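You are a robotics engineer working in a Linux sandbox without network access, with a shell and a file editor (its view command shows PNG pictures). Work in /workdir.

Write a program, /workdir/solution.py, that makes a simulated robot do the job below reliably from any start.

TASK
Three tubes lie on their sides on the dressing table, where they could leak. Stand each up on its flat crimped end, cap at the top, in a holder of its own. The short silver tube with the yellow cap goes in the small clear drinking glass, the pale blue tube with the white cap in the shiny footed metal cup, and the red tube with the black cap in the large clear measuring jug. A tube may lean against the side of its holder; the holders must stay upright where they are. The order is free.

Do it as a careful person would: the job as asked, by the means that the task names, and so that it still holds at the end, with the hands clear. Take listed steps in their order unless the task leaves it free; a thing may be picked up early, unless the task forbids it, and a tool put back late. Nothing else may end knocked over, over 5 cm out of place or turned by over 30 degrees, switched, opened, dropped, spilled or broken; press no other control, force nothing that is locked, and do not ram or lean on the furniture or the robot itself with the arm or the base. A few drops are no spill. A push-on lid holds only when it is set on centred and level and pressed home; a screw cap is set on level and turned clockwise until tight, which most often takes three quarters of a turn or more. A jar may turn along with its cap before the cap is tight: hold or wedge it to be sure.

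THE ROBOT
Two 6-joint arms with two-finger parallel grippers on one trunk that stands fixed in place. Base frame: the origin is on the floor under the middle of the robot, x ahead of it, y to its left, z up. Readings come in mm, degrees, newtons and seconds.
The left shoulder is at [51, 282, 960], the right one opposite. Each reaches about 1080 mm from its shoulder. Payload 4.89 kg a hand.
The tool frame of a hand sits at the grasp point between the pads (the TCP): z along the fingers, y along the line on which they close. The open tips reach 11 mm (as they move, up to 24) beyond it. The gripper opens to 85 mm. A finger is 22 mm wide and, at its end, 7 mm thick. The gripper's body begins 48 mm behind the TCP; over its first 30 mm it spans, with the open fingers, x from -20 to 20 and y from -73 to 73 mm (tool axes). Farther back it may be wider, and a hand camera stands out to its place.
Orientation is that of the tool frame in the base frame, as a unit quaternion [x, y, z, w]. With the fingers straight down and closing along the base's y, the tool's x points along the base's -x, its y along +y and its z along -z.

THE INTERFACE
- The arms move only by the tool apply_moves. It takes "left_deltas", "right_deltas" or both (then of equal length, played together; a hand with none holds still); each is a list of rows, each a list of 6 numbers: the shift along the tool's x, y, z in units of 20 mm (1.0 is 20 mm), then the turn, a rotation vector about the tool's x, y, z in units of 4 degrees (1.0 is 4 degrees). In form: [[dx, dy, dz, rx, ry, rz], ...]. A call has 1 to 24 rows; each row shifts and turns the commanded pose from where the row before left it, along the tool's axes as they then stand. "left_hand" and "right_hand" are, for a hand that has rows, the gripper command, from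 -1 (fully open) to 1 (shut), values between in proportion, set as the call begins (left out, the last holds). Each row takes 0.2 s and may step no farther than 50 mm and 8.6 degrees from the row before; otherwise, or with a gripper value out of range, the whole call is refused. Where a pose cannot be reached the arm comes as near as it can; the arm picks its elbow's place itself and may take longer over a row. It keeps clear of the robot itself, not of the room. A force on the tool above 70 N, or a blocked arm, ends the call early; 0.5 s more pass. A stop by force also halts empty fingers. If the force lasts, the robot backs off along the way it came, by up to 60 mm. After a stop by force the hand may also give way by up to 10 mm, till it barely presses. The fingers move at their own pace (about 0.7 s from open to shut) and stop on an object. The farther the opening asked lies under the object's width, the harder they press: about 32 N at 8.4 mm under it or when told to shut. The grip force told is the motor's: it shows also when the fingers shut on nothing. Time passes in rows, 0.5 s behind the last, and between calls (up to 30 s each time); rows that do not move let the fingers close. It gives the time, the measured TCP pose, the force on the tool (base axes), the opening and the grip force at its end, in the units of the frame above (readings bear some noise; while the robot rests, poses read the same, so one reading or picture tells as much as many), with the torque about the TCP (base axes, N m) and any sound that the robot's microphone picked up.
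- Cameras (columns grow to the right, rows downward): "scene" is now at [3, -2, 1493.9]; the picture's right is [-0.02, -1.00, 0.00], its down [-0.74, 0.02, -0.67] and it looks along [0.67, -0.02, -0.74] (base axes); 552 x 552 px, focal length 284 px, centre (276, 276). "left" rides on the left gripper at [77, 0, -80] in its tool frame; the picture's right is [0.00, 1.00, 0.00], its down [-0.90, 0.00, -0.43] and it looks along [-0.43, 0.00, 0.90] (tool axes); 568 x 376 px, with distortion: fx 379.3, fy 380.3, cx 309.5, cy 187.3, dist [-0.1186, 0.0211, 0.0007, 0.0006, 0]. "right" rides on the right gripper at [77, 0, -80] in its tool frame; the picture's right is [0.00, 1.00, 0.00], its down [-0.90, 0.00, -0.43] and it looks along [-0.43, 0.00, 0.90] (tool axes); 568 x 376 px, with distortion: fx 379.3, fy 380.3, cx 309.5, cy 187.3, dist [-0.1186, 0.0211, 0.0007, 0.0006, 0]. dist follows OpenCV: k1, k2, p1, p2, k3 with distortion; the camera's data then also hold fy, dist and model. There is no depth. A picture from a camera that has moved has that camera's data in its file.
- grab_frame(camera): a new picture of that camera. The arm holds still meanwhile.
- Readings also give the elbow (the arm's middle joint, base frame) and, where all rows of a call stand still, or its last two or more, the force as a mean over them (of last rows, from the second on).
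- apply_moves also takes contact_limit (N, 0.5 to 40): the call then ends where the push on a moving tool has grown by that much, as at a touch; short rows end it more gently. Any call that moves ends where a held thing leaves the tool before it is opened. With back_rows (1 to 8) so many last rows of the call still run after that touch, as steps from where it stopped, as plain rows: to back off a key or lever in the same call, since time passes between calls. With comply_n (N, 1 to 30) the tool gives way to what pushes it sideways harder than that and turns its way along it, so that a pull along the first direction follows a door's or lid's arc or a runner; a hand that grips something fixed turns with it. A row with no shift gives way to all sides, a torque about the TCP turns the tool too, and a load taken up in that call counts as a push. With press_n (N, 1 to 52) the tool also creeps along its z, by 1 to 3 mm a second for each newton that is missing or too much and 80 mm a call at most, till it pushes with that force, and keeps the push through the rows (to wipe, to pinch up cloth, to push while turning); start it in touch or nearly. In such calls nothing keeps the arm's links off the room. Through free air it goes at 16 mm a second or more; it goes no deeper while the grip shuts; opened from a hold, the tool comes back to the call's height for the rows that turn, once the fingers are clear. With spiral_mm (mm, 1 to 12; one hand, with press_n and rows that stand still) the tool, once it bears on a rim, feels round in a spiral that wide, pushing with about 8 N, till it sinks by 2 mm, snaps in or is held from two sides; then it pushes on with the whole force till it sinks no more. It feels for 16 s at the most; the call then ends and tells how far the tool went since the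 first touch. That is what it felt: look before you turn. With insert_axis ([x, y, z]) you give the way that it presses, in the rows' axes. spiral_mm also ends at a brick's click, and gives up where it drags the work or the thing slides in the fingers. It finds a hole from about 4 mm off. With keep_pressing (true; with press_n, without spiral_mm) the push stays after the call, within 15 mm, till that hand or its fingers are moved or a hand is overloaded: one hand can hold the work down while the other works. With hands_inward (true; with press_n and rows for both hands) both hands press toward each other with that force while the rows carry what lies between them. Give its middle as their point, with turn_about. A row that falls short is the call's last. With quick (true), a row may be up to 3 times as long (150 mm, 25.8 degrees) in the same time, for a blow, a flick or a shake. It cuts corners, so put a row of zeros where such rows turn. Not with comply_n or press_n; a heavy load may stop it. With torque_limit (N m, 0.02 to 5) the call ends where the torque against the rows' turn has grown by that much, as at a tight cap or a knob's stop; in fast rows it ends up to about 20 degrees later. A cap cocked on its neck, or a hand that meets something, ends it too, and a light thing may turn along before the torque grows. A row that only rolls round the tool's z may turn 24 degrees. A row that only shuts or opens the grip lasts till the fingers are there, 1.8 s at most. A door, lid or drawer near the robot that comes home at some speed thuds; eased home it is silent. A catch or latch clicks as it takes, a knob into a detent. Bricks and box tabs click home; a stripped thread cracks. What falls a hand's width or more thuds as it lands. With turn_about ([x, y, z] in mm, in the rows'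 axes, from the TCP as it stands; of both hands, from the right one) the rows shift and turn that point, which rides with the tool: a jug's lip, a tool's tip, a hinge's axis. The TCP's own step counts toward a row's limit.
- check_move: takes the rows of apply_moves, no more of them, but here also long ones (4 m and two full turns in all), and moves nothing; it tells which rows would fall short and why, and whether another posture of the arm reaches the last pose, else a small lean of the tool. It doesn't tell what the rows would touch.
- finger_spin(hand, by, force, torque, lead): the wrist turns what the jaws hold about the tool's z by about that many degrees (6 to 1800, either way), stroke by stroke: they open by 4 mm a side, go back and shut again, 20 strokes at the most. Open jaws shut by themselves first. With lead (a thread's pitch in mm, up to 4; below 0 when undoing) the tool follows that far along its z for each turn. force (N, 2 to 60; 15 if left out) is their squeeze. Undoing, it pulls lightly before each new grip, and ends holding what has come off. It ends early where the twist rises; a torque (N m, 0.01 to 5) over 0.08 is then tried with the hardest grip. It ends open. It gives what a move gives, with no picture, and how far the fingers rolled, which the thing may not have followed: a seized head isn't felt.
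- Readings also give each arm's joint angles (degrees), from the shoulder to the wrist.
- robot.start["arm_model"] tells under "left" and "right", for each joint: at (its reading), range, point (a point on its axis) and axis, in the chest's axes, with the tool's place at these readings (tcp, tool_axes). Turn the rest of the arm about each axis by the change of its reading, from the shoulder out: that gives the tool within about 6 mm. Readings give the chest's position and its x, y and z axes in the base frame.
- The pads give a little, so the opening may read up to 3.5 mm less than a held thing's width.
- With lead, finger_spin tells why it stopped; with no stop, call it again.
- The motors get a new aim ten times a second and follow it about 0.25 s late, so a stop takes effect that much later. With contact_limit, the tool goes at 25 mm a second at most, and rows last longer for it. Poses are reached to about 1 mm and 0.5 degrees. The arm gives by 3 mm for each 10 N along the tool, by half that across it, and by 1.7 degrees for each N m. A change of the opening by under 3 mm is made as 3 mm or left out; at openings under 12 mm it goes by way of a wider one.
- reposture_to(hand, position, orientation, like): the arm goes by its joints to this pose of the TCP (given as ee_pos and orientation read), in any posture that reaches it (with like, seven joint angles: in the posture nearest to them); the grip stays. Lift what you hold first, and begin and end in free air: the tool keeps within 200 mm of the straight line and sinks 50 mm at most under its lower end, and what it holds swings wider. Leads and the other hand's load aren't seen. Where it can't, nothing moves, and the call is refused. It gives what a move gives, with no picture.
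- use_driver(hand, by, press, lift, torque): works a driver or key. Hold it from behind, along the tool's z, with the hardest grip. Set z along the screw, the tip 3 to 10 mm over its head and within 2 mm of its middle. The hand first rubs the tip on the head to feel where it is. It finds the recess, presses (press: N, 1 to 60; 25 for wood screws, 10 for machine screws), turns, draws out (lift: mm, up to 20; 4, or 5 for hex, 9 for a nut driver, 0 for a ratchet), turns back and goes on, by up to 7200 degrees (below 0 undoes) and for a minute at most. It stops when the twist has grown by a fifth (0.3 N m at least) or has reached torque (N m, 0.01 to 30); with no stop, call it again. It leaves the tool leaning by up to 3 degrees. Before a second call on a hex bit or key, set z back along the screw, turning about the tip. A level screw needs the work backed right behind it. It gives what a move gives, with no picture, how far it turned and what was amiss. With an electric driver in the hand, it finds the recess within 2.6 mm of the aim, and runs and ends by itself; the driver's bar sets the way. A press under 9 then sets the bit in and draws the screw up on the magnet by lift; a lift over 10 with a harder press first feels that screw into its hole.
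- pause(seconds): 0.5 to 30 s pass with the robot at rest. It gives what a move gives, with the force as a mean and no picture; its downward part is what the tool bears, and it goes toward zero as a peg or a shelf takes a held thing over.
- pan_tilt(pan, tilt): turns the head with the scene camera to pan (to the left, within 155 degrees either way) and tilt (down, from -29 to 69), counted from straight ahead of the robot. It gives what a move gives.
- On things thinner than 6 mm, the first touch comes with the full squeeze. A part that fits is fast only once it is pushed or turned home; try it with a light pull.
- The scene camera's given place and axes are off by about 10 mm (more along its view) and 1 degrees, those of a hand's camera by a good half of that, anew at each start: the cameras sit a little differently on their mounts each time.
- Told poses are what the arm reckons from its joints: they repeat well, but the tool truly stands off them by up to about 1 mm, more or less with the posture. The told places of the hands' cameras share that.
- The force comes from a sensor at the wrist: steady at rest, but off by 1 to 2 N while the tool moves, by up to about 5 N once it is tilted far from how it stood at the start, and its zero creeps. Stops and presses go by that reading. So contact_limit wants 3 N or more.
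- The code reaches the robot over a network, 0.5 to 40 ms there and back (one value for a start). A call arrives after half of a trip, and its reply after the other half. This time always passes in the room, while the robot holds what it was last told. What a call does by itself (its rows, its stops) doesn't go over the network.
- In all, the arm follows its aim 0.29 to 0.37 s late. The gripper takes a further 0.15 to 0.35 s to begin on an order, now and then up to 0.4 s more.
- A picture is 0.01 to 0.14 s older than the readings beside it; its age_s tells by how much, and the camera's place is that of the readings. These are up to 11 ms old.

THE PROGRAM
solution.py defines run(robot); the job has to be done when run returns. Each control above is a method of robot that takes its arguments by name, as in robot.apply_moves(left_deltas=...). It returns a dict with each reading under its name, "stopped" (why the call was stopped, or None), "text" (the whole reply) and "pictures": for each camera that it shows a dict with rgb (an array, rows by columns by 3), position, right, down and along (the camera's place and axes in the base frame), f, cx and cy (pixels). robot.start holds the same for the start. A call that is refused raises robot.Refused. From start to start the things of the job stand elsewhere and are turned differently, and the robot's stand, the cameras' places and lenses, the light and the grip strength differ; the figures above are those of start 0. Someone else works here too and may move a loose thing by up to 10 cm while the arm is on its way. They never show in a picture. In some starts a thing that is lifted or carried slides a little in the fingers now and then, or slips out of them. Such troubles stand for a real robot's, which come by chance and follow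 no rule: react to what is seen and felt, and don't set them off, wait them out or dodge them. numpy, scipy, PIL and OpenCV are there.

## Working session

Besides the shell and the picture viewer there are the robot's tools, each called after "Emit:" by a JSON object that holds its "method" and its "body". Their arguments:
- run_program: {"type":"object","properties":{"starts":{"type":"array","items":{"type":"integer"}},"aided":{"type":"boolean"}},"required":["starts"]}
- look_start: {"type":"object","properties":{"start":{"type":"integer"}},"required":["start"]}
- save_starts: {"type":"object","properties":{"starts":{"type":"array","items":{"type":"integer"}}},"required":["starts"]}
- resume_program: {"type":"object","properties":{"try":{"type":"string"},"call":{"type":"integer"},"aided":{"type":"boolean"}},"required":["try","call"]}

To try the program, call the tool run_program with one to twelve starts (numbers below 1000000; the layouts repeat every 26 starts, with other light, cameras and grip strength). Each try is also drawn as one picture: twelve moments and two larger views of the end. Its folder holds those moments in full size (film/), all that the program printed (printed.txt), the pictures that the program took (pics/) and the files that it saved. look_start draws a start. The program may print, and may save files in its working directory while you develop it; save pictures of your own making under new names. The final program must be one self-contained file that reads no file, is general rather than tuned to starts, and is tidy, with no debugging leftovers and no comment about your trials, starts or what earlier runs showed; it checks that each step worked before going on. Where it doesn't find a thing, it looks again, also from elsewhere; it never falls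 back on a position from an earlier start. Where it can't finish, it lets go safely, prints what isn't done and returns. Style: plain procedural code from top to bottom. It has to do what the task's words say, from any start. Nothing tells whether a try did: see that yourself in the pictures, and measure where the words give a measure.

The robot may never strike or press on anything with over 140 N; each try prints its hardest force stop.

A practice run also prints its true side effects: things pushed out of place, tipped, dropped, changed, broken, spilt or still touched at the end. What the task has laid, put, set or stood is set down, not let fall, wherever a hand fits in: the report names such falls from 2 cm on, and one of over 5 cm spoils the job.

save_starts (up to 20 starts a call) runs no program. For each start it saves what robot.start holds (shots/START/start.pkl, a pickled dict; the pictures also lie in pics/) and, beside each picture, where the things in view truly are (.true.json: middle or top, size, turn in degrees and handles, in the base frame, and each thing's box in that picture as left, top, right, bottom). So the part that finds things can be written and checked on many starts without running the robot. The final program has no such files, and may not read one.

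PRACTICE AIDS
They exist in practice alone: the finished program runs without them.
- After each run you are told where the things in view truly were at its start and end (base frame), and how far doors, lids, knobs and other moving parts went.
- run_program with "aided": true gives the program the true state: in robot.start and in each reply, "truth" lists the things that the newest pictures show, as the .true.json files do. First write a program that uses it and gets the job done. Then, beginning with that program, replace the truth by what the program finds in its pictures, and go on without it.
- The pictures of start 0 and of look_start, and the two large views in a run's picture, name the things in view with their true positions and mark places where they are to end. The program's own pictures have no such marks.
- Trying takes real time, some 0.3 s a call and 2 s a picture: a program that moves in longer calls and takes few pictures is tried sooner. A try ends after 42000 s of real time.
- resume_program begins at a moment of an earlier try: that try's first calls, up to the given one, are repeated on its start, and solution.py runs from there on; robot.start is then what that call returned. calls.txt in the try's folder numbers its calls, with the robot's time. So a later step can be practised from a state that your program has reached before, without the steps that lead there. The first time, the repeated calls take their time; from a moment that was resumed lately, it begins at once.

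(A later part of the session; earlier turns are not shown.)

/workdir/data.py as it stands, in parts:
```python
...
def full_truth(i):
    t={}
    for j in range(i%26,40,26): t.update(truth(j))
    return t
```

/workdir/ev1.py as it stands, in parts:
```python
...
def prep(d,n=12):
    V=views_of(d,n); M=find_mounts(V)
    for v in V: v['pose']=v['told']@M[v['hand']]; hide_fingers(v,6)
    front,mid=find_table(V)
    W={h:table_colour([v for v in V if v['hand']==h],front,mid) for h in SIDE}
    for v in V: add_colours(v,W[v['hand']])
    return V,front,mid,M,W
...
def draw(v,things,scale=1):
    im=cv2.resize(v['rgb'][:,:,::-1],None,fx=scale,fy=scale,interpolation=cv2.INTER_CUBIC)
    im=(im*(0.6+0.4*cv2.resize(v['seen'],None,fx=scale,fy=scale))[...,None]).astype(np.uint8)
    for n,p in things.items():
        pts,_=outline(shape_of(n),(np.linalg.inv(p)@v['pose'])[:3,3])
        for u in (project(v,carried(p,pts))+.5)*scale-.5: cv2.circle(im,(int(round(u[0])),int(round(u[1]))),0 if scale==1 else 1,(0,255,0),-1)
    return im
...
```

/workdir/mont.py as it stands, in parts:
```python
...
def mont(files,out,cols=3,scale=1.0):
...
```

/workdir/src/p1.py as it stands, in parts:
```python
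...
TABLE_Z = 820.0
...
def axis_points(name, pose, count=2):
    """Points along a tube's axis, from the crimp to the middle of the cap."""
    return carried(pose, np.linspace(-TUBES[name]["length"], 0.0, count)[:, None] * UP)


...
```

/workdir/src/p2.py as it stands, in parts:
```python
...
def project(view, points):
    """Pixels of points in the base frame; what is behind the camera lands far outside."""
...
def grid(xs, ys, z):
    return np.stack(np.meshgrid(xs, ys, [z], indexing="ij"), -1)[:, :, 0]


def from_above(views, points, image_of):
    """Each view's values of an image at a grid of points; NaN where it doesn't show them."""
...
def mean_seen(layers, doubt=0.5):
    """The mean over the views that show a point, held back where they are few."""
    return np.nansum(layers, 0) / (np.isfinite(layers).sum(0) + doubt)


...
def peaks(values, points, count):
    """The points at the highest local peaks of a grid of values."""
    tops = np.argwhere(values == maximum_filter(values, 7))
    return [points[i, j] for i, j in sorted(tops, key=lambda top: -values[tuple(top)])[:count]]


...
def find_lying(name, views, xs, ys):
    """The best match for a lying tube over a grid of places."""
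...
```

View /workdir/v/a.png

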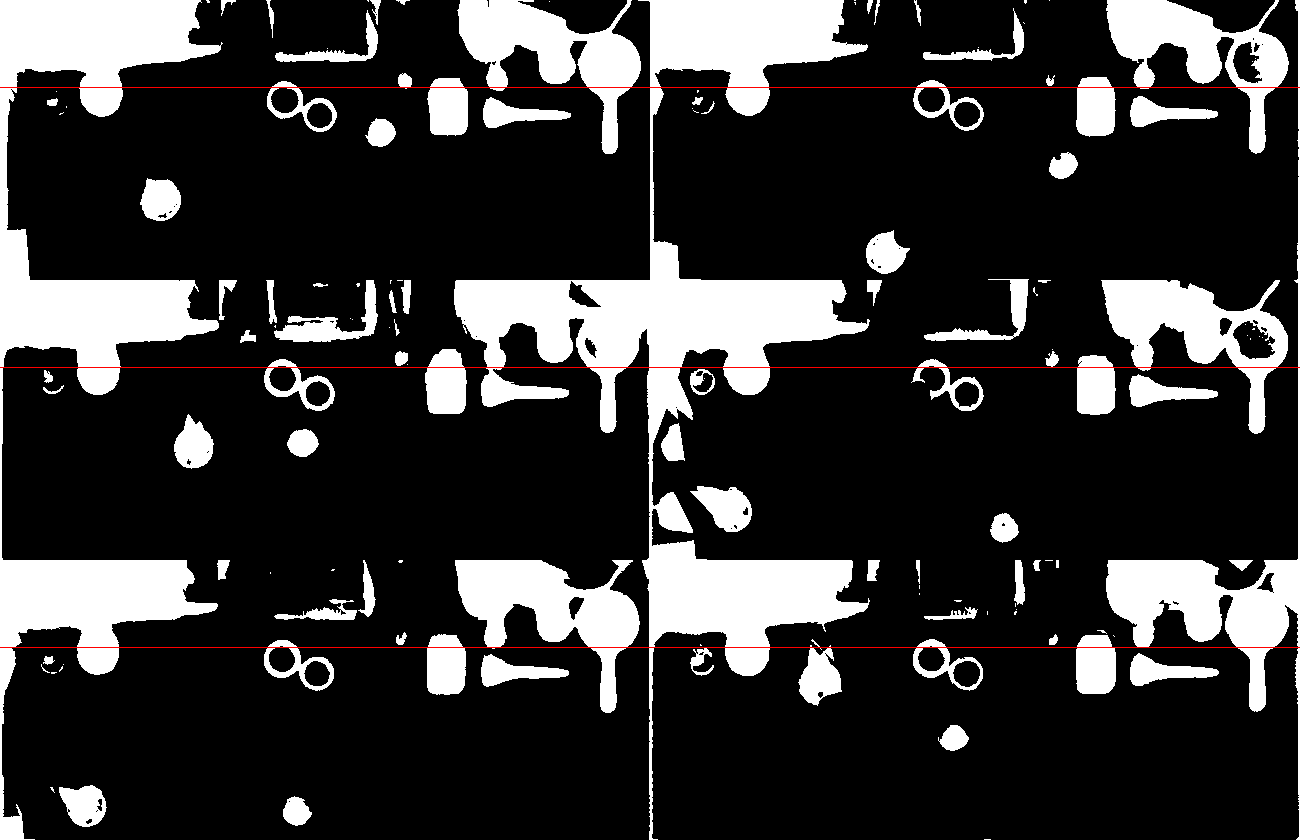

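```bash
cd /workdir; ls; cat src/p1.py
```

```text
base0.py
cal0.pkl
cal0.py
data.py
ev1.py
exp1.py
exp2.py
exp3.py
meas.py
mont.py
ortho.py
pics
prof.py
runs
shots
solution.py
src
start0
tab.py
v
z.py
"""Stand three tubes, cap up, in their holders.

The hand cameras survey the table and find tubes and holders by their outlines
and colours. Each tube is taken by its cap with slanted fingers, turned upright
and lowered till it touches its holder's floor. A tube that can't be taken that
way is first laid down somewhere handier. Lengths are in mm, angles in degrees.
"""
import itertools

import cv2
import numpy as np
from scipy.ndimage import distance_transform_edt, maximum_filter
from scipy.optimize import least_squares
from scipy.spatial.transform import Rotation

TABLE_Z = 820.0
TABLE_WIDTH = 1300.0
UP = np.array([0.0, 0.0, 1.0])
SIDE = {"left": 1.0, "right": -1.0}

# A tube's frame lies in the middle of its cap: z points away from the crimp, y along it.
# length: from there to the crimp; cap, neck, crimp: half widths; slope: of its axis when lying.
TUBES = {
    "silver tube": dict(holder="glass", length=111.5, cap=16.0, neck=15.0, crimp=21.0, slope=6.5,
                        colours=("yellow", "grey")),
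    "blue tube": dict(holder="metal cup", length=127.5, cap=15.0, neck=13.5, crimp=19.0, slope=6.0,
                      colours=("white", "blue")),
    "red tube": dict(holder="jug", length=148.5, cap=14.0, neck=12.5, crimp=17.5, slope=4.5,
                     colours=("black", "red")),
}
# A holder's frame lies on the table under its axis; the jug's x points to its handle.
# profile: (height, radius) of the outside; lean and foot: how a tube is stood in it.
HOLDERS = {
    "glass": dict(profile=[(0, 29.5), (95, 36)], floor=6.0, clear=True, lean=8.0, foot=0.0),
    "metal cup": dict(profile=[(0, 38.5), (5, 38.5), (14, 27), (22, 27), (35, 34), (48, 37), (60, 38),
                               (72, 37), (86, 34), (102, 29)], floor=14.0, clear=False, lean=5.0, foot=0.0),
    "jug": dict(profile=[(0, 48.5), (145, 58.5)], floor=4.0, clear=True, lean=9.0, foot=10.0),
}


# ---------------------------------------------------------------- geometry
# A pose is a 4 x 4 matrix; most functions also take stacks of them.

def unit(v):
    return v / np.linalg.norm(v, axis=-1, keepdims=True)


def shift(x=0.0, y=0.0, z=0.0):
    return moved(np.eye(4), np.stack(np.broadcast_arrays(x, y, z), -1))


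def turn(axis, degrees):
    """The pose turned about the named axis."""
    return step(np.multiply.outer(degrees, np.eye(6)[3 + "xyz".index(axis)]))


def step(amounts):
    """The pose for a shift and a rotation vector, six numbers in all."""
    pose = moved(np.eye(4), amounts[..., :3])
    turns = Rotation.from_rotvec(amounts[..., 3:].reshape(-1, 3), degrees=True)
    pose[..., :3, :3] = turns.as_matrix().reshape(amounts.shape[:-1] + (3, 3))
    return pose


def step_between(a, b):
    """The six numbers that lead from pose a to pose b, in a's axes."""
    change = np.linalg.inv(a) @ b
    turns = Rotation.from_matrix(change[..., :3, :3].reshape(-1, 3, 3)).as_rotvec(degrees=True)
    return np.concatenate([change[..., :3, 3], turns.reshape(change.shape[:-2] + (3,))], -1)


def moved(pose, offset):
    """The pose shifted along the base's axes."""
    offset = np.asarray(offset, float)
    extra = np.zeros(offset.shape[:-1] + (4, 4))
    extra[..., :3, 3] = offset
    return pose + extra


def carried(pose, points):
    """Points given in a pose's frame, in the base frame."""
    return points @ np.swapaxes(pose[..., :3, :3], -1, -2) + pose[..., None, :3, 3]


def hand_pose(x, y, z, heading, tilt):
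    """Fingers down, then tilted toward the heading; the camera is on the side away from it."""
    return shift(x, y, z) @ turn("z", heading) @ turn("y", 180.0 - tilt)


def lying(name, x, y, heading):
    """A tube on the table with its cap at x, y, pointing along the heading."""
    tube = TUBES[name]
    return shift(x, y, TABLE_Z + tube["cap"] + 0.7) @ turn("z", heading) @ turn("y", 90.0 - tube["slope"])


def standing(name, holder_pose, heading, lean, foot):
    """A tube on its holder's floor, its crimp set off by foot and its top leaning along the heading."""
    tube = TUBES[name]
    floor = shift(*holder_pose[:2, 3], TABLE_Z + HOLDERS[tube["holder"]]["floor"])
    return floor @ turn("z", heading) @ shift(x=foot) @ turn("y", lean) @ shift(z=tube["length"])


def heading_of(direction):
    return np.degrees(np.arctan2(direction[..., 1], direction[..., 0]))


def axis_points(name, pose, count=2):
    """Points along a tube's axis, from the crimp to the middle of the cap."""
    return carried(pose, np.linspace(-TUBES[name]["length"], 0.0, count)[:, None] * UP)


def tip_reach(opening):
    """How far the finger tips stand beyond the TCP."""
    return np.sqrt(57.0 ** 2 - (opening / 2 - 5.9) ** 2) - 32.7
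```

```bash
cd /workdir; cat src/p2.py
```

```text
# ---------------------------------------------------------------- pictures

def project(view, points):
    """Pixels of points in the base frame; what is behind the camera lands far outside."""
    local = (points - view["pose"][:3, 3]) @ view["pose"][:3, :3]
    depth = np.maximum(local[..., 2], 1e-3)
    x, y = local[..., 0] / depth, local[..., 1] / depth
    k1, k2, p1, p2 = view["dist"][:4]
    r2 = np.minimum(x * x + y * y, 4.0)
    scale = 1 + k1 * r2 + k2 * r2 * r2
    (fx, _, cx), (_, fy, cy) = view["lens"][:2]
    u = fx * (x * scale + 2 * p1 * x * y + p2 * (r2 + 2 * x * x)) + cx
    v = fy * (y * scale + p1 * (r2 + 2 * y * y) + 2 * p2 * x * y) + cy
    return np.clip(np.stack([u, v], -1), -3000, 3000).astype(np.float32)


def sample(image, pixels):
    """An image's values at a 2-D array of pixels; zero outside."""
    return cv2.remap(image, pixels, None, cv2.INTER_LINEAR)


def hide(view, points, margin):
    """Mark the part of a view behind the hull of these points as unseen."""
    hull = cv2.convexHull(project(view, points).astype(np.int32))
    cv2.fillConvexPoly(view["seen"], hull, 0.0)
    cv2.polylines(view["seen"], [hull], True, 0.0, 2 * margin)


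def hide_fingers(view, margin):
    view["seen"] = np.ones(view["rgb"].shape[:2], np.float32)
    view["seen"][:3] = view["seen"][-3:] = view["seen"][:, :3] = view["seen"][:, -3:] = 0.0
    gap, tip = view["opening"] / 2, tip_reach(view["opening"])
    pad = [(11, gap, tip), (11, gap + 7, tip), (11, gap + 13, tip - 8), (11, gap, tip - 42), (14, gap + 16, tip - 42)]
    link = [(14, gap, tip - 38), (14, gap + 31, tip - 44), (19, 8, -60), (19, 68, -60)]
    for part, side in itertools.product((pad, link), (1, -1)):
        corners = np.vstack([np.multiply(part, (face, side, 1)) for face in (1, -1)])
        hide(view, carried(view["tool"], corners), margin)


def new_view(picture, hand, tool, opening):
    """A hand camera's picture with its lens, its told pose and its edge maps."""
    told = moved(np.eye(4), picture["position"])
    told[:3, :3] = Rotation.from_matrix(np.stack([picture[k] for k in ("right", "down", "along")], 1)).as_matrix()
    lens = np.array([[picture["f"], 0, picture["cx"]], [0, picture["fy"], picture["cy"]], [0, 0, 1.0]])
    view = dict(hand=hand, tool=tool, opening=opening, told=told, pose=told, lens=lens,
                dist=np.asarray(picture["dist"], float), rgb=np.ascontiguousarray(picture["rgb"]), edges=[])
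    light = np.log(view["rgb"].astype(np.float32) + 20.0)
    for blur, spread, faint in ((1.0, 0.7, 0.006), (1.2, 2.5, 0.003)):
        smooth = cv2.GaussianBlur(light, (0, 0), blur)
        gx, gy = cv2.Sobel(smooth, -1, 1, 0) / 8, cv2.Sobel(smooth, -1, 0, 1) / 8
        xx, yy, xy = (cv2.GaussianBlur(g.mean(-1), (0, 0), spread) for g in (gx * gx, gy * gy, gx * gy))
        strength = np.sqrt(xx + yy) + 1e-6
        ridge = strength / (cv2.GaussianBlur(strength, (0, 0), 2.0 + 2 * spread) + strength + 2 * faint)
        view["edges"].append(np.dstack([xx - yy, 2 * xy]) * (2 * ridge / strength ** 2)[..., None])
    hide_fingers(view, 25)
    return view


def ramp(value, low, high):
    return np.clip((value - low) / (high - low), 0.0, 1.0)


def add_colours(view, white):
    """Maps of how well each pixel fits each colour, given the table's colour."""
    rgb = cv2.GaussianBlur(view["rgb"], (0, 0), 1.0).astype(np.float32)
    r, g, b = np.moveaxis(np.log((rgb + 4.0) / (white + 4.0)).astype(np.float32), -1, 0)
    plain = ramp(np.maximum(abs(r - g), abs(b - g)), 0.22, 0.12)
    glare = ramp(rgb.max(-1), 244.0, 252.0)
    view["colours"] = dict(
        red=ramp(r - g, 0.55, 0.9),
        yellow=ramp(g - b, 0.6, 1.0) * ramp(abs(r - g), 0.28, 0.16),
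        blue=ramp(b - g, 0.03, 0.08) * ramp(b - r, 0.05, 0.11) * ramp(g - r, 0.2, 0.12) * (1 - glare),
        black=ramp(np.maximum(r, g), -0.7, -1.1),
        white=ramp(b - r, 0.11, 0.05) * ramp(g, -0.9, -0.6) * plain,
        grey=plain * ramp(g, -1.5, -1.1),
        dark=ramp(b, -0.35, -0.7),
        pale=plain * ramp(g, -0.8, -0.5),
        bare=np.maximum(ramp(np.maximum(abs(r - g), abs(b - g)), 0.09, 0.05) * ramp(g, -0.45, -0.3), glare))


def find_mounts(views):
    """How each hand camera truly sits on its mount, from details that several views share."""
    sift = cv2.SIFT_create(1500, contrastThreshold=0.015, enable_precise_upscale=True)
    details = []
    for view in views:
        keys, looks = sift.detectAndCompute(cv2.cvtColor(view["rgb"], cv2.COLOR_RGB2GRAY), view["seen"].astype(np.uint8))
        if len(keys) > 2:
            flat = cv2.undistortPoints(np.array([[k.pt] for k in keys]), view["lens"], view["dist"])[:, 0]
            details.append((view, unit(np.c_[flat, np.ones(len(flat))]), np.sqrt(looks / looks.sum(1, keepdims=True))))
    pairs, rays = [], []
    for i, j in itertools.combinations(range(len(details)), 2):
        unlike = 1 - details[i][2] @ details[j][2].T
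        best, two = unlike.argmin(1), np.sort(unlike, 1)[:, :2]
        good = (unlike.argmin(0)[best] == np.arange(len(best))) & (two[:, 0] < 0.64 * two[:, 1])
        pairs += [(i, j)] * good.sum()
        rays.append(np.stack([details[i][1][good], details[j][1][best[good]]], 1))
    pairs, rays = np.array(pairs), np.concatenate(rays)
    told = np.array([d[0]["told"] for d in details])
    which = [list(SIDE).index(d[0]["hand"]) for d in details]

    def misses(errors):
        """By how many pixels each pair of rays fails to meet, and the nearer range."""
        poses = (told @ step(errors.reshape(2, 6))[which])[pairs]
        a, b = np.einsum("npij,npj->pni", poses[..., :3, :3], rays)
        base, across = poses[:, 1, :3, 3] - poses[:, 0, :3, 3], np.cross(a, b)
        ranges = np.array([(np.cross(base, ray) * across).sum(1) for ray in (a, b)]) / (across ** 2).sum(1)
        return views[0]["lens"][0, 0] * (base * unit(across)).sum(1) / np.hypot(*ranges), ranges.min(0)

    errors, usual = np.zeros(12), np.tile([8.0, 8.0, 12.0, 1.0, 1.0, 1.0], 2)
    miss, near = misses(errors)
    good = (abs(miss) < 20) & (near > 150) & (near < 2000)
    for tolerance in (4.0, 1.5, 0.6):
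        errors = least_squares(lambda e: np.r_[misses(e)[0][good], e / usual], errors, loss="cauchy", f_scale=tolerance).x
    return dict(zip(SIDE, step(errors.reshape(2, 6))))


def grid(xs, ys, z):
    return np.stack(np.meshgrid(xs, ys, [z], indexing="ij"), -1)[:, :, 0]


def from_above(views, points, image_of):
    """Each view's values of an image at a grid of points; NaN where it doesn't show them."""
    layers = []
    for view in views:
        pixels = project(view, points)
        layer = sample(image_of(view).astype(np.float32), pixels)
        layer[sample(view["seen"], pixels) < 1] = np.nan
        layers.append(layer)
    return np.array(layers)


def mean_seen(layers, doubt=0.5):
    """The mean over the views that show a point, held back where they are few."""
    return np.nansum(layers, 0) / (np.isfinite(layers).sum(0) + doubt)


def find_table(views):
    """x of the table's front edge and y of its middle."""
    xs, ys = np.arange(400.0, 900.0, 2.0), np.arange(-900.0, 900.0, 2.0)
    light = from_above(views, grid(xs, ys, TABLE_Z), lambda view: np.log(view["rgb"].mean(-1) + 20.0))
    rise = mean_seen(np.clip(light[:, 4:] - light[:, :-4], -0.5, 0.5))
    front = xs[2:-2][rise[:, abs(ys) < 450].mean(1).argmax()]
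    jump = mean_seen(np.minimum(abs(light[:, :, 4:] - light[:, :, :-4]), 0.2))[(xs > front + 10)].mean(0)
    span = int(TABLE_WIDTH / 2)
    return front, ys[2:-2][(jump[span:] + jump[:-span]).argmax()] + TABLE_WIDTH / 2


def table_colour(views, front, middle):
    top = grid(front + np.arange(20.0, 260.0, 10.0), middle + np.arange(-600.0, 600.0, 10.0), TABLE_Z)
    return np.nanmedian(from_above(views, top, lambda view: view["rgb"]).reshape(-1, 3), 0)


# ---------------------------------------------------------------- finding things

def shape_of(name, length=None):
    """What a thing looks like; of a tube, length keeps only so much below the middle of its cap.

    parts: stacks of ellipses (height, half depth, half width); patches: colours with points inside them.
    """
    if name in HOLDERS:
        heights, radii = np.transpose(HOLDERS[name]["profile"])
        z, clear = np.linspace(0.0, heights[-1], 19), HOLDERS[name]["clear"]
        inside = np.array(list(itertools.product((-14, 14), (-14, 14), (0.4 * z[-1], 0.9 * z[-1]))))
        return dict(parts=[np.c_[z, np.interp(z, heights, radii), np.interp(z, heights, radii)]], clear=clear,
                    patches=[("pale" if clear else "dark", inside)])
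    tube = TUBES[name]
    length = length or tube["length"]
    body = np.linspace((-tube["length"], 0.8, tube["crimp"]), (-14.0, tube["neck"], tube["neck"]), 18)
    cap = np.linspace((-10.0, tube["cap"], tube["cap"]), (10.0, tube["cap"], tube["cap"]), 6)
    in_cap = np.array(list(itertools.product((0,), (-9.0, 0.0, 9.0), (-2.0, 4.0))))
    in_body = np.array(list(itertools.product((0,), (-9.0, 9.0), np.linspace(6 - length, -26.0, 6))))
    return dict(parts=[body[body[:, 0] >= -length], cap], clear=False, patches=list(zip(tube["colours"], (in_cap, in_body))))


def surface(rings, count=40):
    """Points on a stack of ellipses, and the directions round them."""
    angle = np.arange(count) * 2 * np.pi / count
    z, a, b = rings.T[..., None]
    return (np.stack([a * np.cos(angle), b * np.sin(angle), z + 0 * angle], -1),
            np.stack([-a * np.sin(angle), b * np.cos(angle), 0 * z * angle], -1))


def outline(shape, eye):
    """Points and directions of the edges that a shape shows to an eye, in its own frame."""
    points, directions = [], []
    for rings in shape["parts"]:
        skin, around = surface(rings)
        normal = unit(np.cross(around, np.gradient(skin, axis=0)))
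        facing = (normal * (eye - skin)).sum(-1)
        i, j = np.nonzero(facing * np.roll(facing, -1, 1) < 0)
        k = (j + 1) % skin.shape[1]
        share = (facing[i, j] / (facing[i, j] - facing[i, k]))[:, None]
        points.append(skin[i, j] * (1 - share) + skin[i, k] * share)
        directions.append(np.cross(normal[i, j] * (1 - share) + normal[i, k] * share, eye - points[-1]))
        if rings[0, 1] < 1.0:
            points.append(np.linspace(-0.85, 0.85, 10)[:, None] * (0, rings[0, 2], 0) + rings[0, 0] * UP)
            directions.append(np.tile((0.0, 1.0, 0.0), (10, 1)))
        if rings is shape["parts"][-1]:
            for end, shows in ((0, facing[0] > 0), (-1, (facing[-1] > 0) | (eye[2] > rings[-1, 0]))):
                shows = shows & (np.arange(len(shows)) % len(shape["parts"]) == 0)
                points.append(skin[end, shows])
                directions.append(around[end, shows])
    points, directions = np.vstack(points), unit(np.vstack(directions))
    if shape["clear"]:
        return points, directions
    z, a, b = np.vstack(shape["parts"]).T[..., None]
    way = (z - points[:, 2]) / (eye[2] - points[:, 2] + 1e-9)
    x, y = np.moveaxis(points[:, :2] + way[..., None] * (eye - points)[:, :2], -1, 0)
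    shows = ~((way > 1e-3) & (way < 1) & (np.hypot(x / a, y / b) < 0.97)).any(0)
    return points[shows], directions[shows]


def hide_thing(view, shape, pose):
    hide(view, carried(pose, surface(np.vstack(shape["parts"]), 12)[0].reshape(-1, 3)), 6)


def edge_fit(view, poses, points, directions, blur):
    """For each pose, the summed agreement of these edges with a view, and how many it shows."""
    pixels = project(view, carried(poses, points))
    du, dv = np.moveaxis(project(view, carried(poses, points + directions)) - pixels, -1, 0)
    edge, seen = sample(view["edges"][blur], pixels), sample(view["seen"], pixels)
    agreement = (edge[..., 0] * (dv * dv - du * du) - edge[..., 1] * 2 * du * dv) / (du * du + dv * dv + 1e-9)
    return np.array([(agreement * seen).sum(1), seen.sum(1)])


def outlines_in(shape, pose, views):
    """The views that show a shape near this pose, each with its outline there."""
    shown = []
    for view in views:
        points, directions = outline(shape, (np.linalg.inv(pose) @ view["pose"])[:3, 3])
        if sample(view["seen"], project(view, carried(pose, points))[None]).mean() > 0.15:
            shown.append((view, points, directions))
    return shown


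def likeness(shape, poses, shown, blur):
    """For each pose, how well the outline and how well the colours fit, both up to about 1."""
    edges, colours = np.zeros((2, len(poses))), np.zeros((len(shape["patches"]), 2, len(poses)))
    for view, points, directions in shown:
        edges += edge_fit(view, poses, points, directions, blur)
        for total, (colour, inside) in zip(colours, shape["patches"]):
            pixels = project(view, carried(poses, inside))
            seen = sample(view["seen"], pixels)
            total += (sample(view["colours"][colour], pixels) * seen).sum(1), seen.sum(1)
    return edges[0] / (edges[1] + 10), (colours[:, 0] / (colours[:, 1] + 1)).prod(0) ** (1 / len(colours))


def fit(shape, pose, views, spread, rounds=8, tries=250):
    """Move a pose till the shape fits the views best, searching by spread (six numbers, own axes).

    Returns a match: the pose, and how well outline and colours fit there.
    """
    random, spread = np.random.default_rng(0), np.asarray(spread, float)
    mean, scatter = np.zeros(6), np.diag(spread ** 2)
    for number in range(rounds):
        shown = outlines_in(shape, pose @ step(mean), views)
        amounts = random.multivariate_normal(mean, scatter, tries, method="eigh", check_valid="ignore")
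        edges, colours = likeness(shape, pose @ step(amounts), shown, int(number < rounds // 3))
        strain = ((amounts / np.maximum(spread, 1e-3)) ** 2).sum(1)
        best = amounts[np.argsort(0.002 * strain - edges - 0.3 * colours)[:tries // 12]]
        scatter = (best - mean).T @ (best - mean) / len(best)
        mean = best.mean(0)
    pose = pose @ step(mean)
    edges, colours = likeness(shape, pose[None], outlines_in(shape, pose, views), 0)
    return dict(pose=pose, edges=edges[0], colours=colours[0])


def merit(match):
    return match["edges"] + match["colours"]


def believed(match):
    return match["edges"] > 0.33 and match["colours"] > 0.4


def peaks(values, points, count):
    """The points at the highest local peaks of a grid of values."""
    tops = np.argwhere(values == maximum_filter(values, 7))
    return [points[i, j] for i, j in sorted(tops, key=lambda top: -values[tuple(top)])[:count]]


def best_fit(shape, groups, views, spread):
    """The best match that comes of trying groups of nearby poses and fitting the most promising."""
    picks = []
    for poses in groups:
        scores = sum(likeness(shape, poses, outlines_in(shape, poses[len(poses) // 2], views), 1))
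        picks.append((scores.max(), poses[scores.argmax()]))
    picks.sort(key=lambda pick: -pick[0])
    return max((fit(shape, pose, views, spread) for _, pose in picks[:3]), key=merit)


def combinations(*ranges):
    return np.reshape(np.meshgrid(*ranges, indexing="ij"), (len(ranges), -1)).astype(float)


def handle_heading(pose, views):
    """Where the jug's handle points, from its edges and those of the spout."""
    lines = [((59, y, 130), (90, y, 128)) for y in (-8, 8)] + [((95, y, 120), (95, y, 28)) for y in (-8, 8)]
    lines += [((x, 0, 120), (x, 0, 28)) for x in (88, 101)] + [((-53, y, 145), (-70, 0.15 * y, 145)) for y in (-26, 26)]
    points = np.vstack([np.linspace(*line, 8) for line in lines])
    directions = unit(np.repeat(np.diff(lines, axis=1)[:, 0], 8, 0))
    headings = np.arange(0.0, 360.0, 2.0)
    total = sum(edge_fit(view, pose @ turn("z", headings), points, directions, 1) for view in views)
    return headings[(total[0] / (total[1] + 20)).argmax()]


def find_holder(name, views, xs, ys):
    """The best match for a holder over a grid of places."""
    shape, places = shape_of(name), grid(xs, ys, TABLE_Z)
    points, directions = (part.reshape(-1, 3) for part in surface(shape["parts"][0][[0, -1]], 20))
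    total = np.zeros((2,) + places.shape[:2])
    for view in views:
        shown = sample(view["seen"], project(view, places + 50 * UP)) > 0
        for row in np.flatnonzero(shown.any(1)):
            total[:, row, shown[row]] += edge_fit(view, shift(*places[row, shown[row]].T), points, unit(directions), 1)
    colour, inside = shape["patches"][0]
    tint = mean_seen(from_above(views, places + inside.mean(0), lambda view: view["colours"][colour]))
    matches = [fit(shape, shift(*place), views, (3, 3, 0, 0, 0, 0), 6, 60)
               for place in peaks(total[0] / (total[1] + 30) + 0.2 * tint, places, 5)]
    return max(matches, key=lambda match: match["edges"] + 0.3 * match["colours"])


def find_lying(name, views, xs, ys):
    """The best match for a lying tube over a grid of places."""
    tube, places = TUBES[name], grid(xs, ys, TABLE_Z + 15)
    by_cap = tube["colours"][0] == "yellow"
    colour, reach = (tube["colours"][0], 0.0) if by_cap else (tube["colours"][1], tube["length"] / 2 + 5)
    tint = mean_seen(from_above(views, places, lambda view: view["colours"][colour]))
    yaw, along, aside = combinations(np.arange(-12, 13, 6), np.arange(-3, 4) * (2 if by_cap else 5), (-3, 0, 3))
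    groups = [shift(x, y) @ turn("z", heading + yaw) @ lying(name, reach + along, aside, 0.0)
              for x, y, _ in peaks(cv2.GaussianBlur(tint, (0, 0), 1.5 if by_cap else 4.0), places, 3)
              for heading in np.arange(0.0, 360.0, 30.0)]
    return best_fit(shape_of(name), groups, views, (3, 3, 5, 3, 2, 5))


def find_standing(name, views, holder_pose):
    """The best match for a tube that stands cap up in its holder."""
    holder = HOLDERS[TUBES[name]["holder"]]
    height, radius = holder["profile"][-1]
    shows = None if holder["clear"] else TUBES[name]["length"] - (height - holder["floor"]) + 8
    yaw, foot, top = combinations((-10, 0, 10), np.linspace(-0.6, 0.6, 5) * radius, np.linspace(0.2, 1.0, 5) * (radius - 13))
    lean = np.degrees(np.arctan2(top - foot, height - holder["floor"]))
    groups = [standing(name, holder_pose, heading + yaw, lean, foot) for heading in np.arange(0.0, 360.0, 30.0)]
    return best_fit(shape_of(name, shows), groups, views, (3, 3, 2, 2, 2, 10))


def find_clutter(views, xs, ys, things):
    """For a grid of places, whether something other than the tubes and holders may lie there."""
    places = grid(xs, ys, TABLE_Z + 3)
    layers = np.sort(np.nan_to_num(from_above(views, places, lambda view: view["colours"]["bare"])), 0)
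    clutter = layers[-2] < 0.5
    for name, pose in things.items():
        if name in TUBES:
            for point in axis_points(name, pose, 20):
                clutter &= np.linalg.norm(places - point, axis=-1) > 30
    return clutter
```

```bash
cd /workdir; cat base0.py; cat ev1.py; cat data.py; cat tab.py; cat mont.py
```

```text
import numpy as np, cv2
from scipy.spatial.transform import Rotation as Rot
SIDE={'left':1.0,'right':-1.0}
UP=np.array([0,0,1.0])
AXIS1=np.array([60.0,420.0,960.0]); L1,L2,D4,D5,D6=425.0,392.0,134.0,100.0,242.0
LIM=np.array([[-170,170],[-95,112],[2,164],[-66,273],[-170,170],[-175,175]],float)
CAM=np.array([77.0,0,-80.0])
def fk(hand,q):
    s=SIDE[hand]; q=np.radians(q)
    psi=-s*q[...,0]; z0=np.zeros_like(psi)
    e=np.stack([np.cos(psi),np.sin(psi),z0],-1); n=np.stack([-np.sin(psi),np.cos(psi),z0],-1)
    def inp(a): return np.sin(a)[...,None]*e+np.cos(a)[...,None]*UP
    sh=AXIS1*[1,s,1]
    el=sh+L1*inp(q[...,1]); w1=el+L2*inp(q[...,1]+q[...,2])
    m=inp(q[...,1]+q[...,2]-q[...,3]+np.pi/2)
    w2=w1-s*D4*n; w3=w2+D5*m
    k=np.cross(n,m)
    z=np.sin(q[...,4])[...,None]*k-s*np.cos(q[...,4])[...,None]*n
    x0=-m; y0=np.cross(z,x0); r=(-s*q[...,5])[...,None]
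    x=np.cos(r)*x0+np.sin(r)*y0; y=np.cross(z,x)
    return w3+D6*z,np.stack([x,y,z],-1),(el,w1,w2,w3,n,m)
def ik(hand,p,R):
    s=SIDE[hand]; z=R[...,2]; x=R[...,0]
    w=p-D6*z-AXIS1*[1,s,1]
    rho=np.hypot(w[...,0],w[...,1])
    psi=np.arctan2(w[...,1],w[...,0])+s*np.arcsin(np.clip(D4/rho,-1,1)); z0=np.zeros_like(psi)
    e=np.stack([np.cos(psi),np.sin(psi),z0],-1); n=np.stack([-np.sin(psi),np.cos(psi),z0],-1)
    m=np.cross(z,n); sn=np.linalg.norm(m,axis=-1); m=m/sn[...,None]
    q5=np.arctan2(sn,-s*(z*n).sum(-1))
    w1=w-D5*m; r=(w1*e).sum(-1); h=w1[...,2]
    c=(r*r+h*h-L1*L1-L2*L2)/(2*L1*L2)
    q3=np.arccos(np.where(abs(c)<=1,c,np.nan))
    q2=np.arctan2(r,h)-np.arctan2(L2*np.sin(q3),L1+L2*np.cos(q3))
    a=np.arctan2((m*e).sum(-1),m[...,2])
    q4=q2+q3+np.pi/2-a
    q6=-s*np.arctan2((x*np.cross(z,-m)).sum(-1),(x*-m).sum(-1))
    return np.degrees(np.stack([-s*psi,q2,q3,q4,q5,q6],-1))
def toolR(yaw,tilt):
    # fingers down, camera on the near side when yaw=0; tilt>0 points the fingers forward
    return (Rot.from_euler('z',yaw,degrees=True)*Rot.from_euler('y',180-tilt,degrees=True)).as_matrix()
class Bot:
    def __init__(s,robot): s.r=robot; s.last=dict(robot.start); s.n=0
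    def upd(s,o): s.last.update(o); return o
    def pose(s,h): return np.array(s.last[h+'_ee_pos'],float),Rot.from_quat(s.last[h+'_orientation']).as_matrix()
    def q(s,h): return np.delete(np.array(s.last[h+'_joint angles'],float),2)
    def rows(s,h,poses):
        p,R=s.pose(h); out=[]
        for p2,R2 in poses:
            out.append(list(R.T@(p2-p)/20)+list(Rot.from_matrix(R.T@R2).as_rotvec(degrees=True)/4)); p,R=p2,R2
        return out
    def jpath(s,h,p,R,step=40,turn=7):
        q0=ik(h,*s.pose(h)); q1=ik(h,p,R); assert np.isfinite(q1).all(),(h,p)
        for n in range(1,200):
            P,RR,_=fk(h,q0+np.linspace(0,1,n+1)[:,None]*(q1-q0))
            if np.linalg.norm(np.diff(P,axis=0),axis=1).max()<step and np.degrees((Rot.from_matrix(RR[:-1]).inv()*Rot.from_matrix(RR[1:])).magnitude()).max()<turn: break
        return list(zip(P[1:],RR[1:]))
    def lpath(s,h,p,R,step=40,turn=7):
        p0,R0=s.pose(h); rv=Rot.from_matrix(R0.T@R).as_rotvec()
        n=int(max(np.linalg.norm(p-p0)/step,np.degrees(np.linalg.norm(rv))/turn))+1
        return [(p0+(p-p0)*t,R0@Rot.from_rotvec(rv*t).as_matrix()) for t in np.linspace(0,1,n+1)[1:]]
    def play(s,paths,**kw):
        rows={h:s.rows(h,p) for h,p in paths.items()}
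        n=max(len(r) for r in rows.values())
        for h in rows: rows[h]+=[[0]*6]*(n-len(rows[h]))
        for i in range(0,n,24):
            o=s.upd(s.r.apply_moves(**{h+'_deltas':r[i:i+24] for h,r in rows.items()},**kw))
            if o['stopped']: print('stopped',o['stopped']); break
        return o
import sys,time
from data import *
exec(open('src/p1.py').read()+open('src/p2.py').read())
CAMT=shift(77,0,-80)@turn('y',-25.42)@turn('z',90)
def views_of(d,n=12,first=1):
    out=[]
    for c,p in load_run(d,first=first)[:n]:
        T=np.eye(4); T[:3,:3]=np.stack([p['right'],p['down'],p['along']],1); T[:3,3]=p['position']
        out.append(new_view(p,c,T@np.linalg.inv(CAMT),85.0))
    return out
def prep(d,n=12):
    V=views_of(d,n); M=find_mounts(V)
    for v in V: v['pose']=v['told']@M[v['hand']]; hide_fingers(v,6)
    front,mid=find_table(V)
    W={h:table_colour([v for v in V if v['hand']==h],front,mid) for h in SIDE}
    for v in V: add_colours(v,W[v['hand']])
    return V,front,mid,M,W
TN={'silver tube':'foot cream','blue tube':'hand cream','red tube':'hair gloss','glass':'rinse cup','metal cup':'tumbler','jug':'jug'}
def draw(v,things,scale=1):
    im=cv2.resize(v['rgb'][:,:,::-1],None,fx=scale,fy=scale,interpolation=cv2.INTER_CUBIC)
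    im=(im*(0.6+0.4*cv2.resize(v['seen'],None,fx=scale,fy=scale))[...,None]).astype(np.uint8)
    for n,p in things.items():
        pts,_=outline(shape_of(n),(np.linalg.inv(p)@v['pose'])[:3,3])
        for u in (project(v,carried(p,pts))+.5)*scale-.5: cv2.circle(im,(int(round(u[0])),int(round(u[1]))),0 if scale==1 else 1,(0,255,0),-1)
    return im
def errs(i,n,p):
    t=full_truth(i)
    if n in HOLDERS:
        x=t[TN[n]]; e=p[:2,3]-x['top'][:2]; return '%4.1f %4.1f'%tuple(e)+(' h%3.0f'%((heading_of(p[:3,0])-x['yaw']+180)%360-180) if n=='jug' else '')
    x=t[TN[n]+' tube']; m=carried(p,np.array([[0,0,-{'silver tube':55,'blue tube':63,'red tube':73.8}[n]]]))[0]; e=m-x['centre']
    k=t.get(TN[n]+' cap'); h=heading_of(p[:3,2])
    dh=(h-heading_of(np.array(k['centre'])-x['centre'])+180)%360-180 if k else (h-x['yaw'])%180-90
    return '%4.1f %4.1f %4.1f h%2.0f'%(*e,dh)
if __name__=='__main__':
  cl=[]
  for d in sys.argv[1:]:
    i=int(d.split('start')[-1]); t0=time.time()
    V,front,mid,M,W=prep(d); t1=time.time()
    xs,ys=front+np.arange(0,560,4.0),mid+np.arange(-650,650,4.0); o=[]; th={}
    for n in list(TUBES)+list(HOLDERS):
        p,e,c=(find_lying if n in TUBES else find_holder)(n,V,xs,ys).values(); th[n]=p
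        if n=='jug': p=p@turn('z',handle_heading(p,V))
        o.append(errs(i,n,p)+' [%.2f %.2f]'%(e,c))
    cl.append(np.uint8(find_clutter(V,front+np.arange(0,560,2.0),mid+np.arange(-650,650,2.0),th)[::-1,::-1])[...,None].repeat(3,2)*255); cl[-1][(560-385)//2]=(0,0,255); o.append(str([(round(m['edges'],2),round(m['colours'],2)) for m in [find_standing(n,V,th[TUBES[n]['holder']]) for n in TUBES]]).replace('np.float64',''))
    print(i,front,mid,' | '.join(o),'%.0f+%.0fs'%(t1-t0,time.time()-t1),flush=True)
  from mont import mont
  mont(cl,'v/a.png',2)
import json,glob,pickle,os,numpy as np,cv2
from tab import truth
def load_pic(f):
    d=json.load(open(f[:-4]+'.json'))
    p={k:(np.array(v,float) if isinstance(v,list) else v) for k,v in d.items()}
    p['rgb']=cv2.imread(f)[:,:,::-1].copy(); p['file']=f
    return p
def load_run(d,cams=('left','right'),first=1):
    out=[]
    for f in sorted(glob.glob(d+'/pics/*.png')):
        n,c=os.path.basename(f)[:-4].split('_')[:2]
        if c in cams and int(n)>=first: out.append((c,load_pic(f)))
    return out
def full_truth(i):
    t={}
    for j in range(i%26,40,26): t.update(truth(j))
    return t
import json,pickle,glob
import numpy as np
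def truth(i):
    t={}
    for c in ['scene','left','right']:
        for x in json.load(open(f'shots/{i}/pics/000_{c}.true.json'))['things']:
            t.setdefault(x['name'],x)
    return t
if __name__=='__main__':
  names=set()
  for i in range(40):
    t=truth(i); names|=set(t)
    s=pickle.load(open(f'shots/{i}/start.pkl','rb'))
    def g(n):
        x=t.get(n)
        if not x: return '-'.center(17)
        c=x.get('centre',x.get('top'))
        return '%4d %4d %3d %4d'%(c[0],c[1],c[2],x['yaw'])
    print('%2d'%i,' | '.join(g(n) for n in ['foot cream tube','rinse cup','hand cream tube','tumbler','hair gloss tube','jug']), s['pictures']['scene']['f'], s['pictures']['left']['f'], s['pictures']['left']['rgb'].shape[0], s['pictures']['scene']['position'][2])
  print(names)
  for i in range(40):
    for n,x in truth(i).items():
        if 'size' not in x: print(i,x); break
import cv2,numpy as np,sys,glob
def mont(files,out,cols=3,scale=1.0):
    ims=[]
    for f in files:
        im=cv2.imread(f) if isinstance(f,str) else f
        if scale!=1: im=cv2.resize(im,None,fx=scale,fy=scale,interpolation=cv2.INTER_AREA if scale<1 else cv2.INTER_CUBIC)
        if isinstance(f,str): cv2.putText(im,f.split('/')[-1][:-4],(3,14),0,0.5,(0,255,255),1)
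        ims.append(im)
    h=max(i.shape[0] for i in ims); w=max(i.shape[1] for i in ims)
    ims=[cv2.copyMakeBorder(i,0,h-i.shape[0],0,w-i.shape[1],0) for i in ims]
    while len(ims)%cols: ims.append(np.zeros_like(ims[0]))
    cv2.imwrite(out,np.vstack([np.hstack(ims[j:j+cols]) for j in range(0,len(ims),cols)]))
if __name__=='__main__':
    mont(sys.argv[4:],sys.argv[1],int(sys.argv[2]),float(sys.argv[3]))
```

```bash
cd /workdir; time python3 ev1.py runs/005_start0 runs/005_start6 runs/005_start3 2>&1 | tail; cat exp3.py | head -80; ls runs runs/006_start3
```

```text
0 600.0 36.0 -0.6  0.9 -0.8 h-1 [0.79 0.94] | -0.8  2.0 -1.7 h 5 [0.52 0.94] | -1.6 -0.3 -2.3 h 1 [0.95 0.94] |  0.3  0.1 [0.87 0.93] | -0.3  0.2 [0.97 0.87] | -0.3  1.3 h -2 [0.78 0.96] | [((0.27), (0.0)), ((0.19), (0.0)), ((0.25), (0.0))] 2+8s
6 698.0 -20.0  0.4 -1.4  1.6 h 1 [0.70 0.95] | -30.4  3.7 -1.6 h-8 [0.19 0.81] | -0.1 -1.0 -0.8 h 0 [0.97 0.93] |  1.0 -0.7 [0.87 0.89] |  0.1 -1.0 [1.03 0.78] | -0.7 -0.4 h  5 [0.81 0.98] | [((0.37), (0.0)), ((0.19), (0.0)), ((0.31), (0.0))] 2+8s
3 648.0 82.0 -0.1 -1.7 -0.4 h-1 [0.75 0.96] |  0.4 -0.9  1.0 h-0 [0.69 0.97] |  0.1  0.4 -1.3 h-0 [0.97 0.95] | -0.5 -1.0 [0.87 0.90] |  0.1 -0.7 [0.97 0.77] | -1.2 -0.2 h -3 [0.76 0.92] | [((0.32), (0.0)), ((0.32), (0.0)), ((0.24), (0.0))] 1+8s
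def run(robot):
    b=Bot(robot)
    def go(d,**kw):
        paths={h:b.jpath(h,np.array(p,float),R) for h,(p,R) in d.items()}
        return b.play({h:p+p[-1:] for h,p in paths.items()},**kw)
    views=[((520,330,1100),0,20),((600,430,1250),0,0),((760,480,1220),-70,0),((740,300,1200),0,-15),((760,180,1220),70,0),((620,150,1250),0,3),
       ((560,200,1250),0,45),((560,400,1150),0,50),((560,250,1200),45,40),((450,200,1350),50,30),((500,300,1250),100,10)]
    for p,yaw,tilt in views:
        go({h:(np.array(p,float)*[1,s,1],toolR(yaw*s,tilt)) for h,s in SIDE.items()})
        for h in SIDE: robot.grab_frame(camera=h)
    go({'left':((520,330,1100),toolR(0,0)),'right':((520,-330,1100),toolR(0,0))})
    go({'left':((560,180,1150),toolR(0,0)),'right':((560,-180,1200),toolR(90,60))}); robot.grab_frame(camera='right')
    go({'left':((560,180,1150),toolR(90,0))},left_hand=0.25); robot.grab_frame(camera='right')
    go({'left':((560,180,1150),toolR(-90,0))},left_hand=-0.3); robot.grab_frame(camera='right')
    go({'left':((560,260,1000),toolR(0,0))}); robot.grab_frame(camera='right')
    go({'left':((460,260,1000),toolR(0,0)),'right':((560,-180,1280),toolR(100,60))}); robot.grab_frame(camera='right');robot.grab_frame(camera='scene')
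runs:
003_start1
004_start0
005_start0
005_start1
005_start10
005_start11
005_start2
005_start3
005_start4
005_start5
005_start6
005_start7
005_start8
005_start9
006_start3
007_start0

runs/006_start3:
calls.txt
film
film.png
log.txt
pics
printed.txt
solution.py
real	0m29.752s
user	0m30.255s
sys	0m0.627s
```

```bash
cd /workdir; cat > d1.py <<'E'
from ev1 import *
from mont import mont
d='runs/005_start6'; i=6
V,front,mid,M,W=prep(d)
xs,ys=front+np.arange(0,560,4.0),mid+np.arange(-650,650,4.0)
n='blue tube'
places=grid(xs,ys,TABLE_Z+15)
tint=mean_seen(from_above(V,places,lambda view: view['colours']['blue']))
print(peaks(cv2.GaussianBlur(tint,(0,0),4.0),places,3), full_truth(6)['hand cream tube'],full_truth(6).get('hand cream cap'))
m=find_lying(n,V,xs,ys)
ims=[]
for v in V:
    u=project(v,axis_points(n,m['pose'],3))[1]
    if 0<u[0]<v['rgb'].shape[1] and 0<u[1]<v['rgb'].shape[0]:
        im=draw(v,{n:m['pose']},3); im=cv2.copyMakeBorder(im,200,200,200,200,0)
        x,y=(u*3).astype(int); ims.append(im[y:y+400,x:x+400])
mont(ims,'v/a.png',4)
cv2.imwrite('v/b.png',cv2.resize(np.uint8(np.clip(tint,0,1)*255)[::-1,::-1],None,fx=3,fy=3))
E
python3 d1.py
```

```text
[array([1038.,  142.,  835.]), array([866., 442., 835.]), array([726., 350., 835.])] {'name': 'hand cream tube', 'centre': [1074.0, 140.0, 829.0], 'size': [38.0, 27.0, 130.0], 'yaw': -94.0, 'tilt': 84, 'foot_top_z': [807.0, 852.0], 'box': [223, 275, 232, 291]} None
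```

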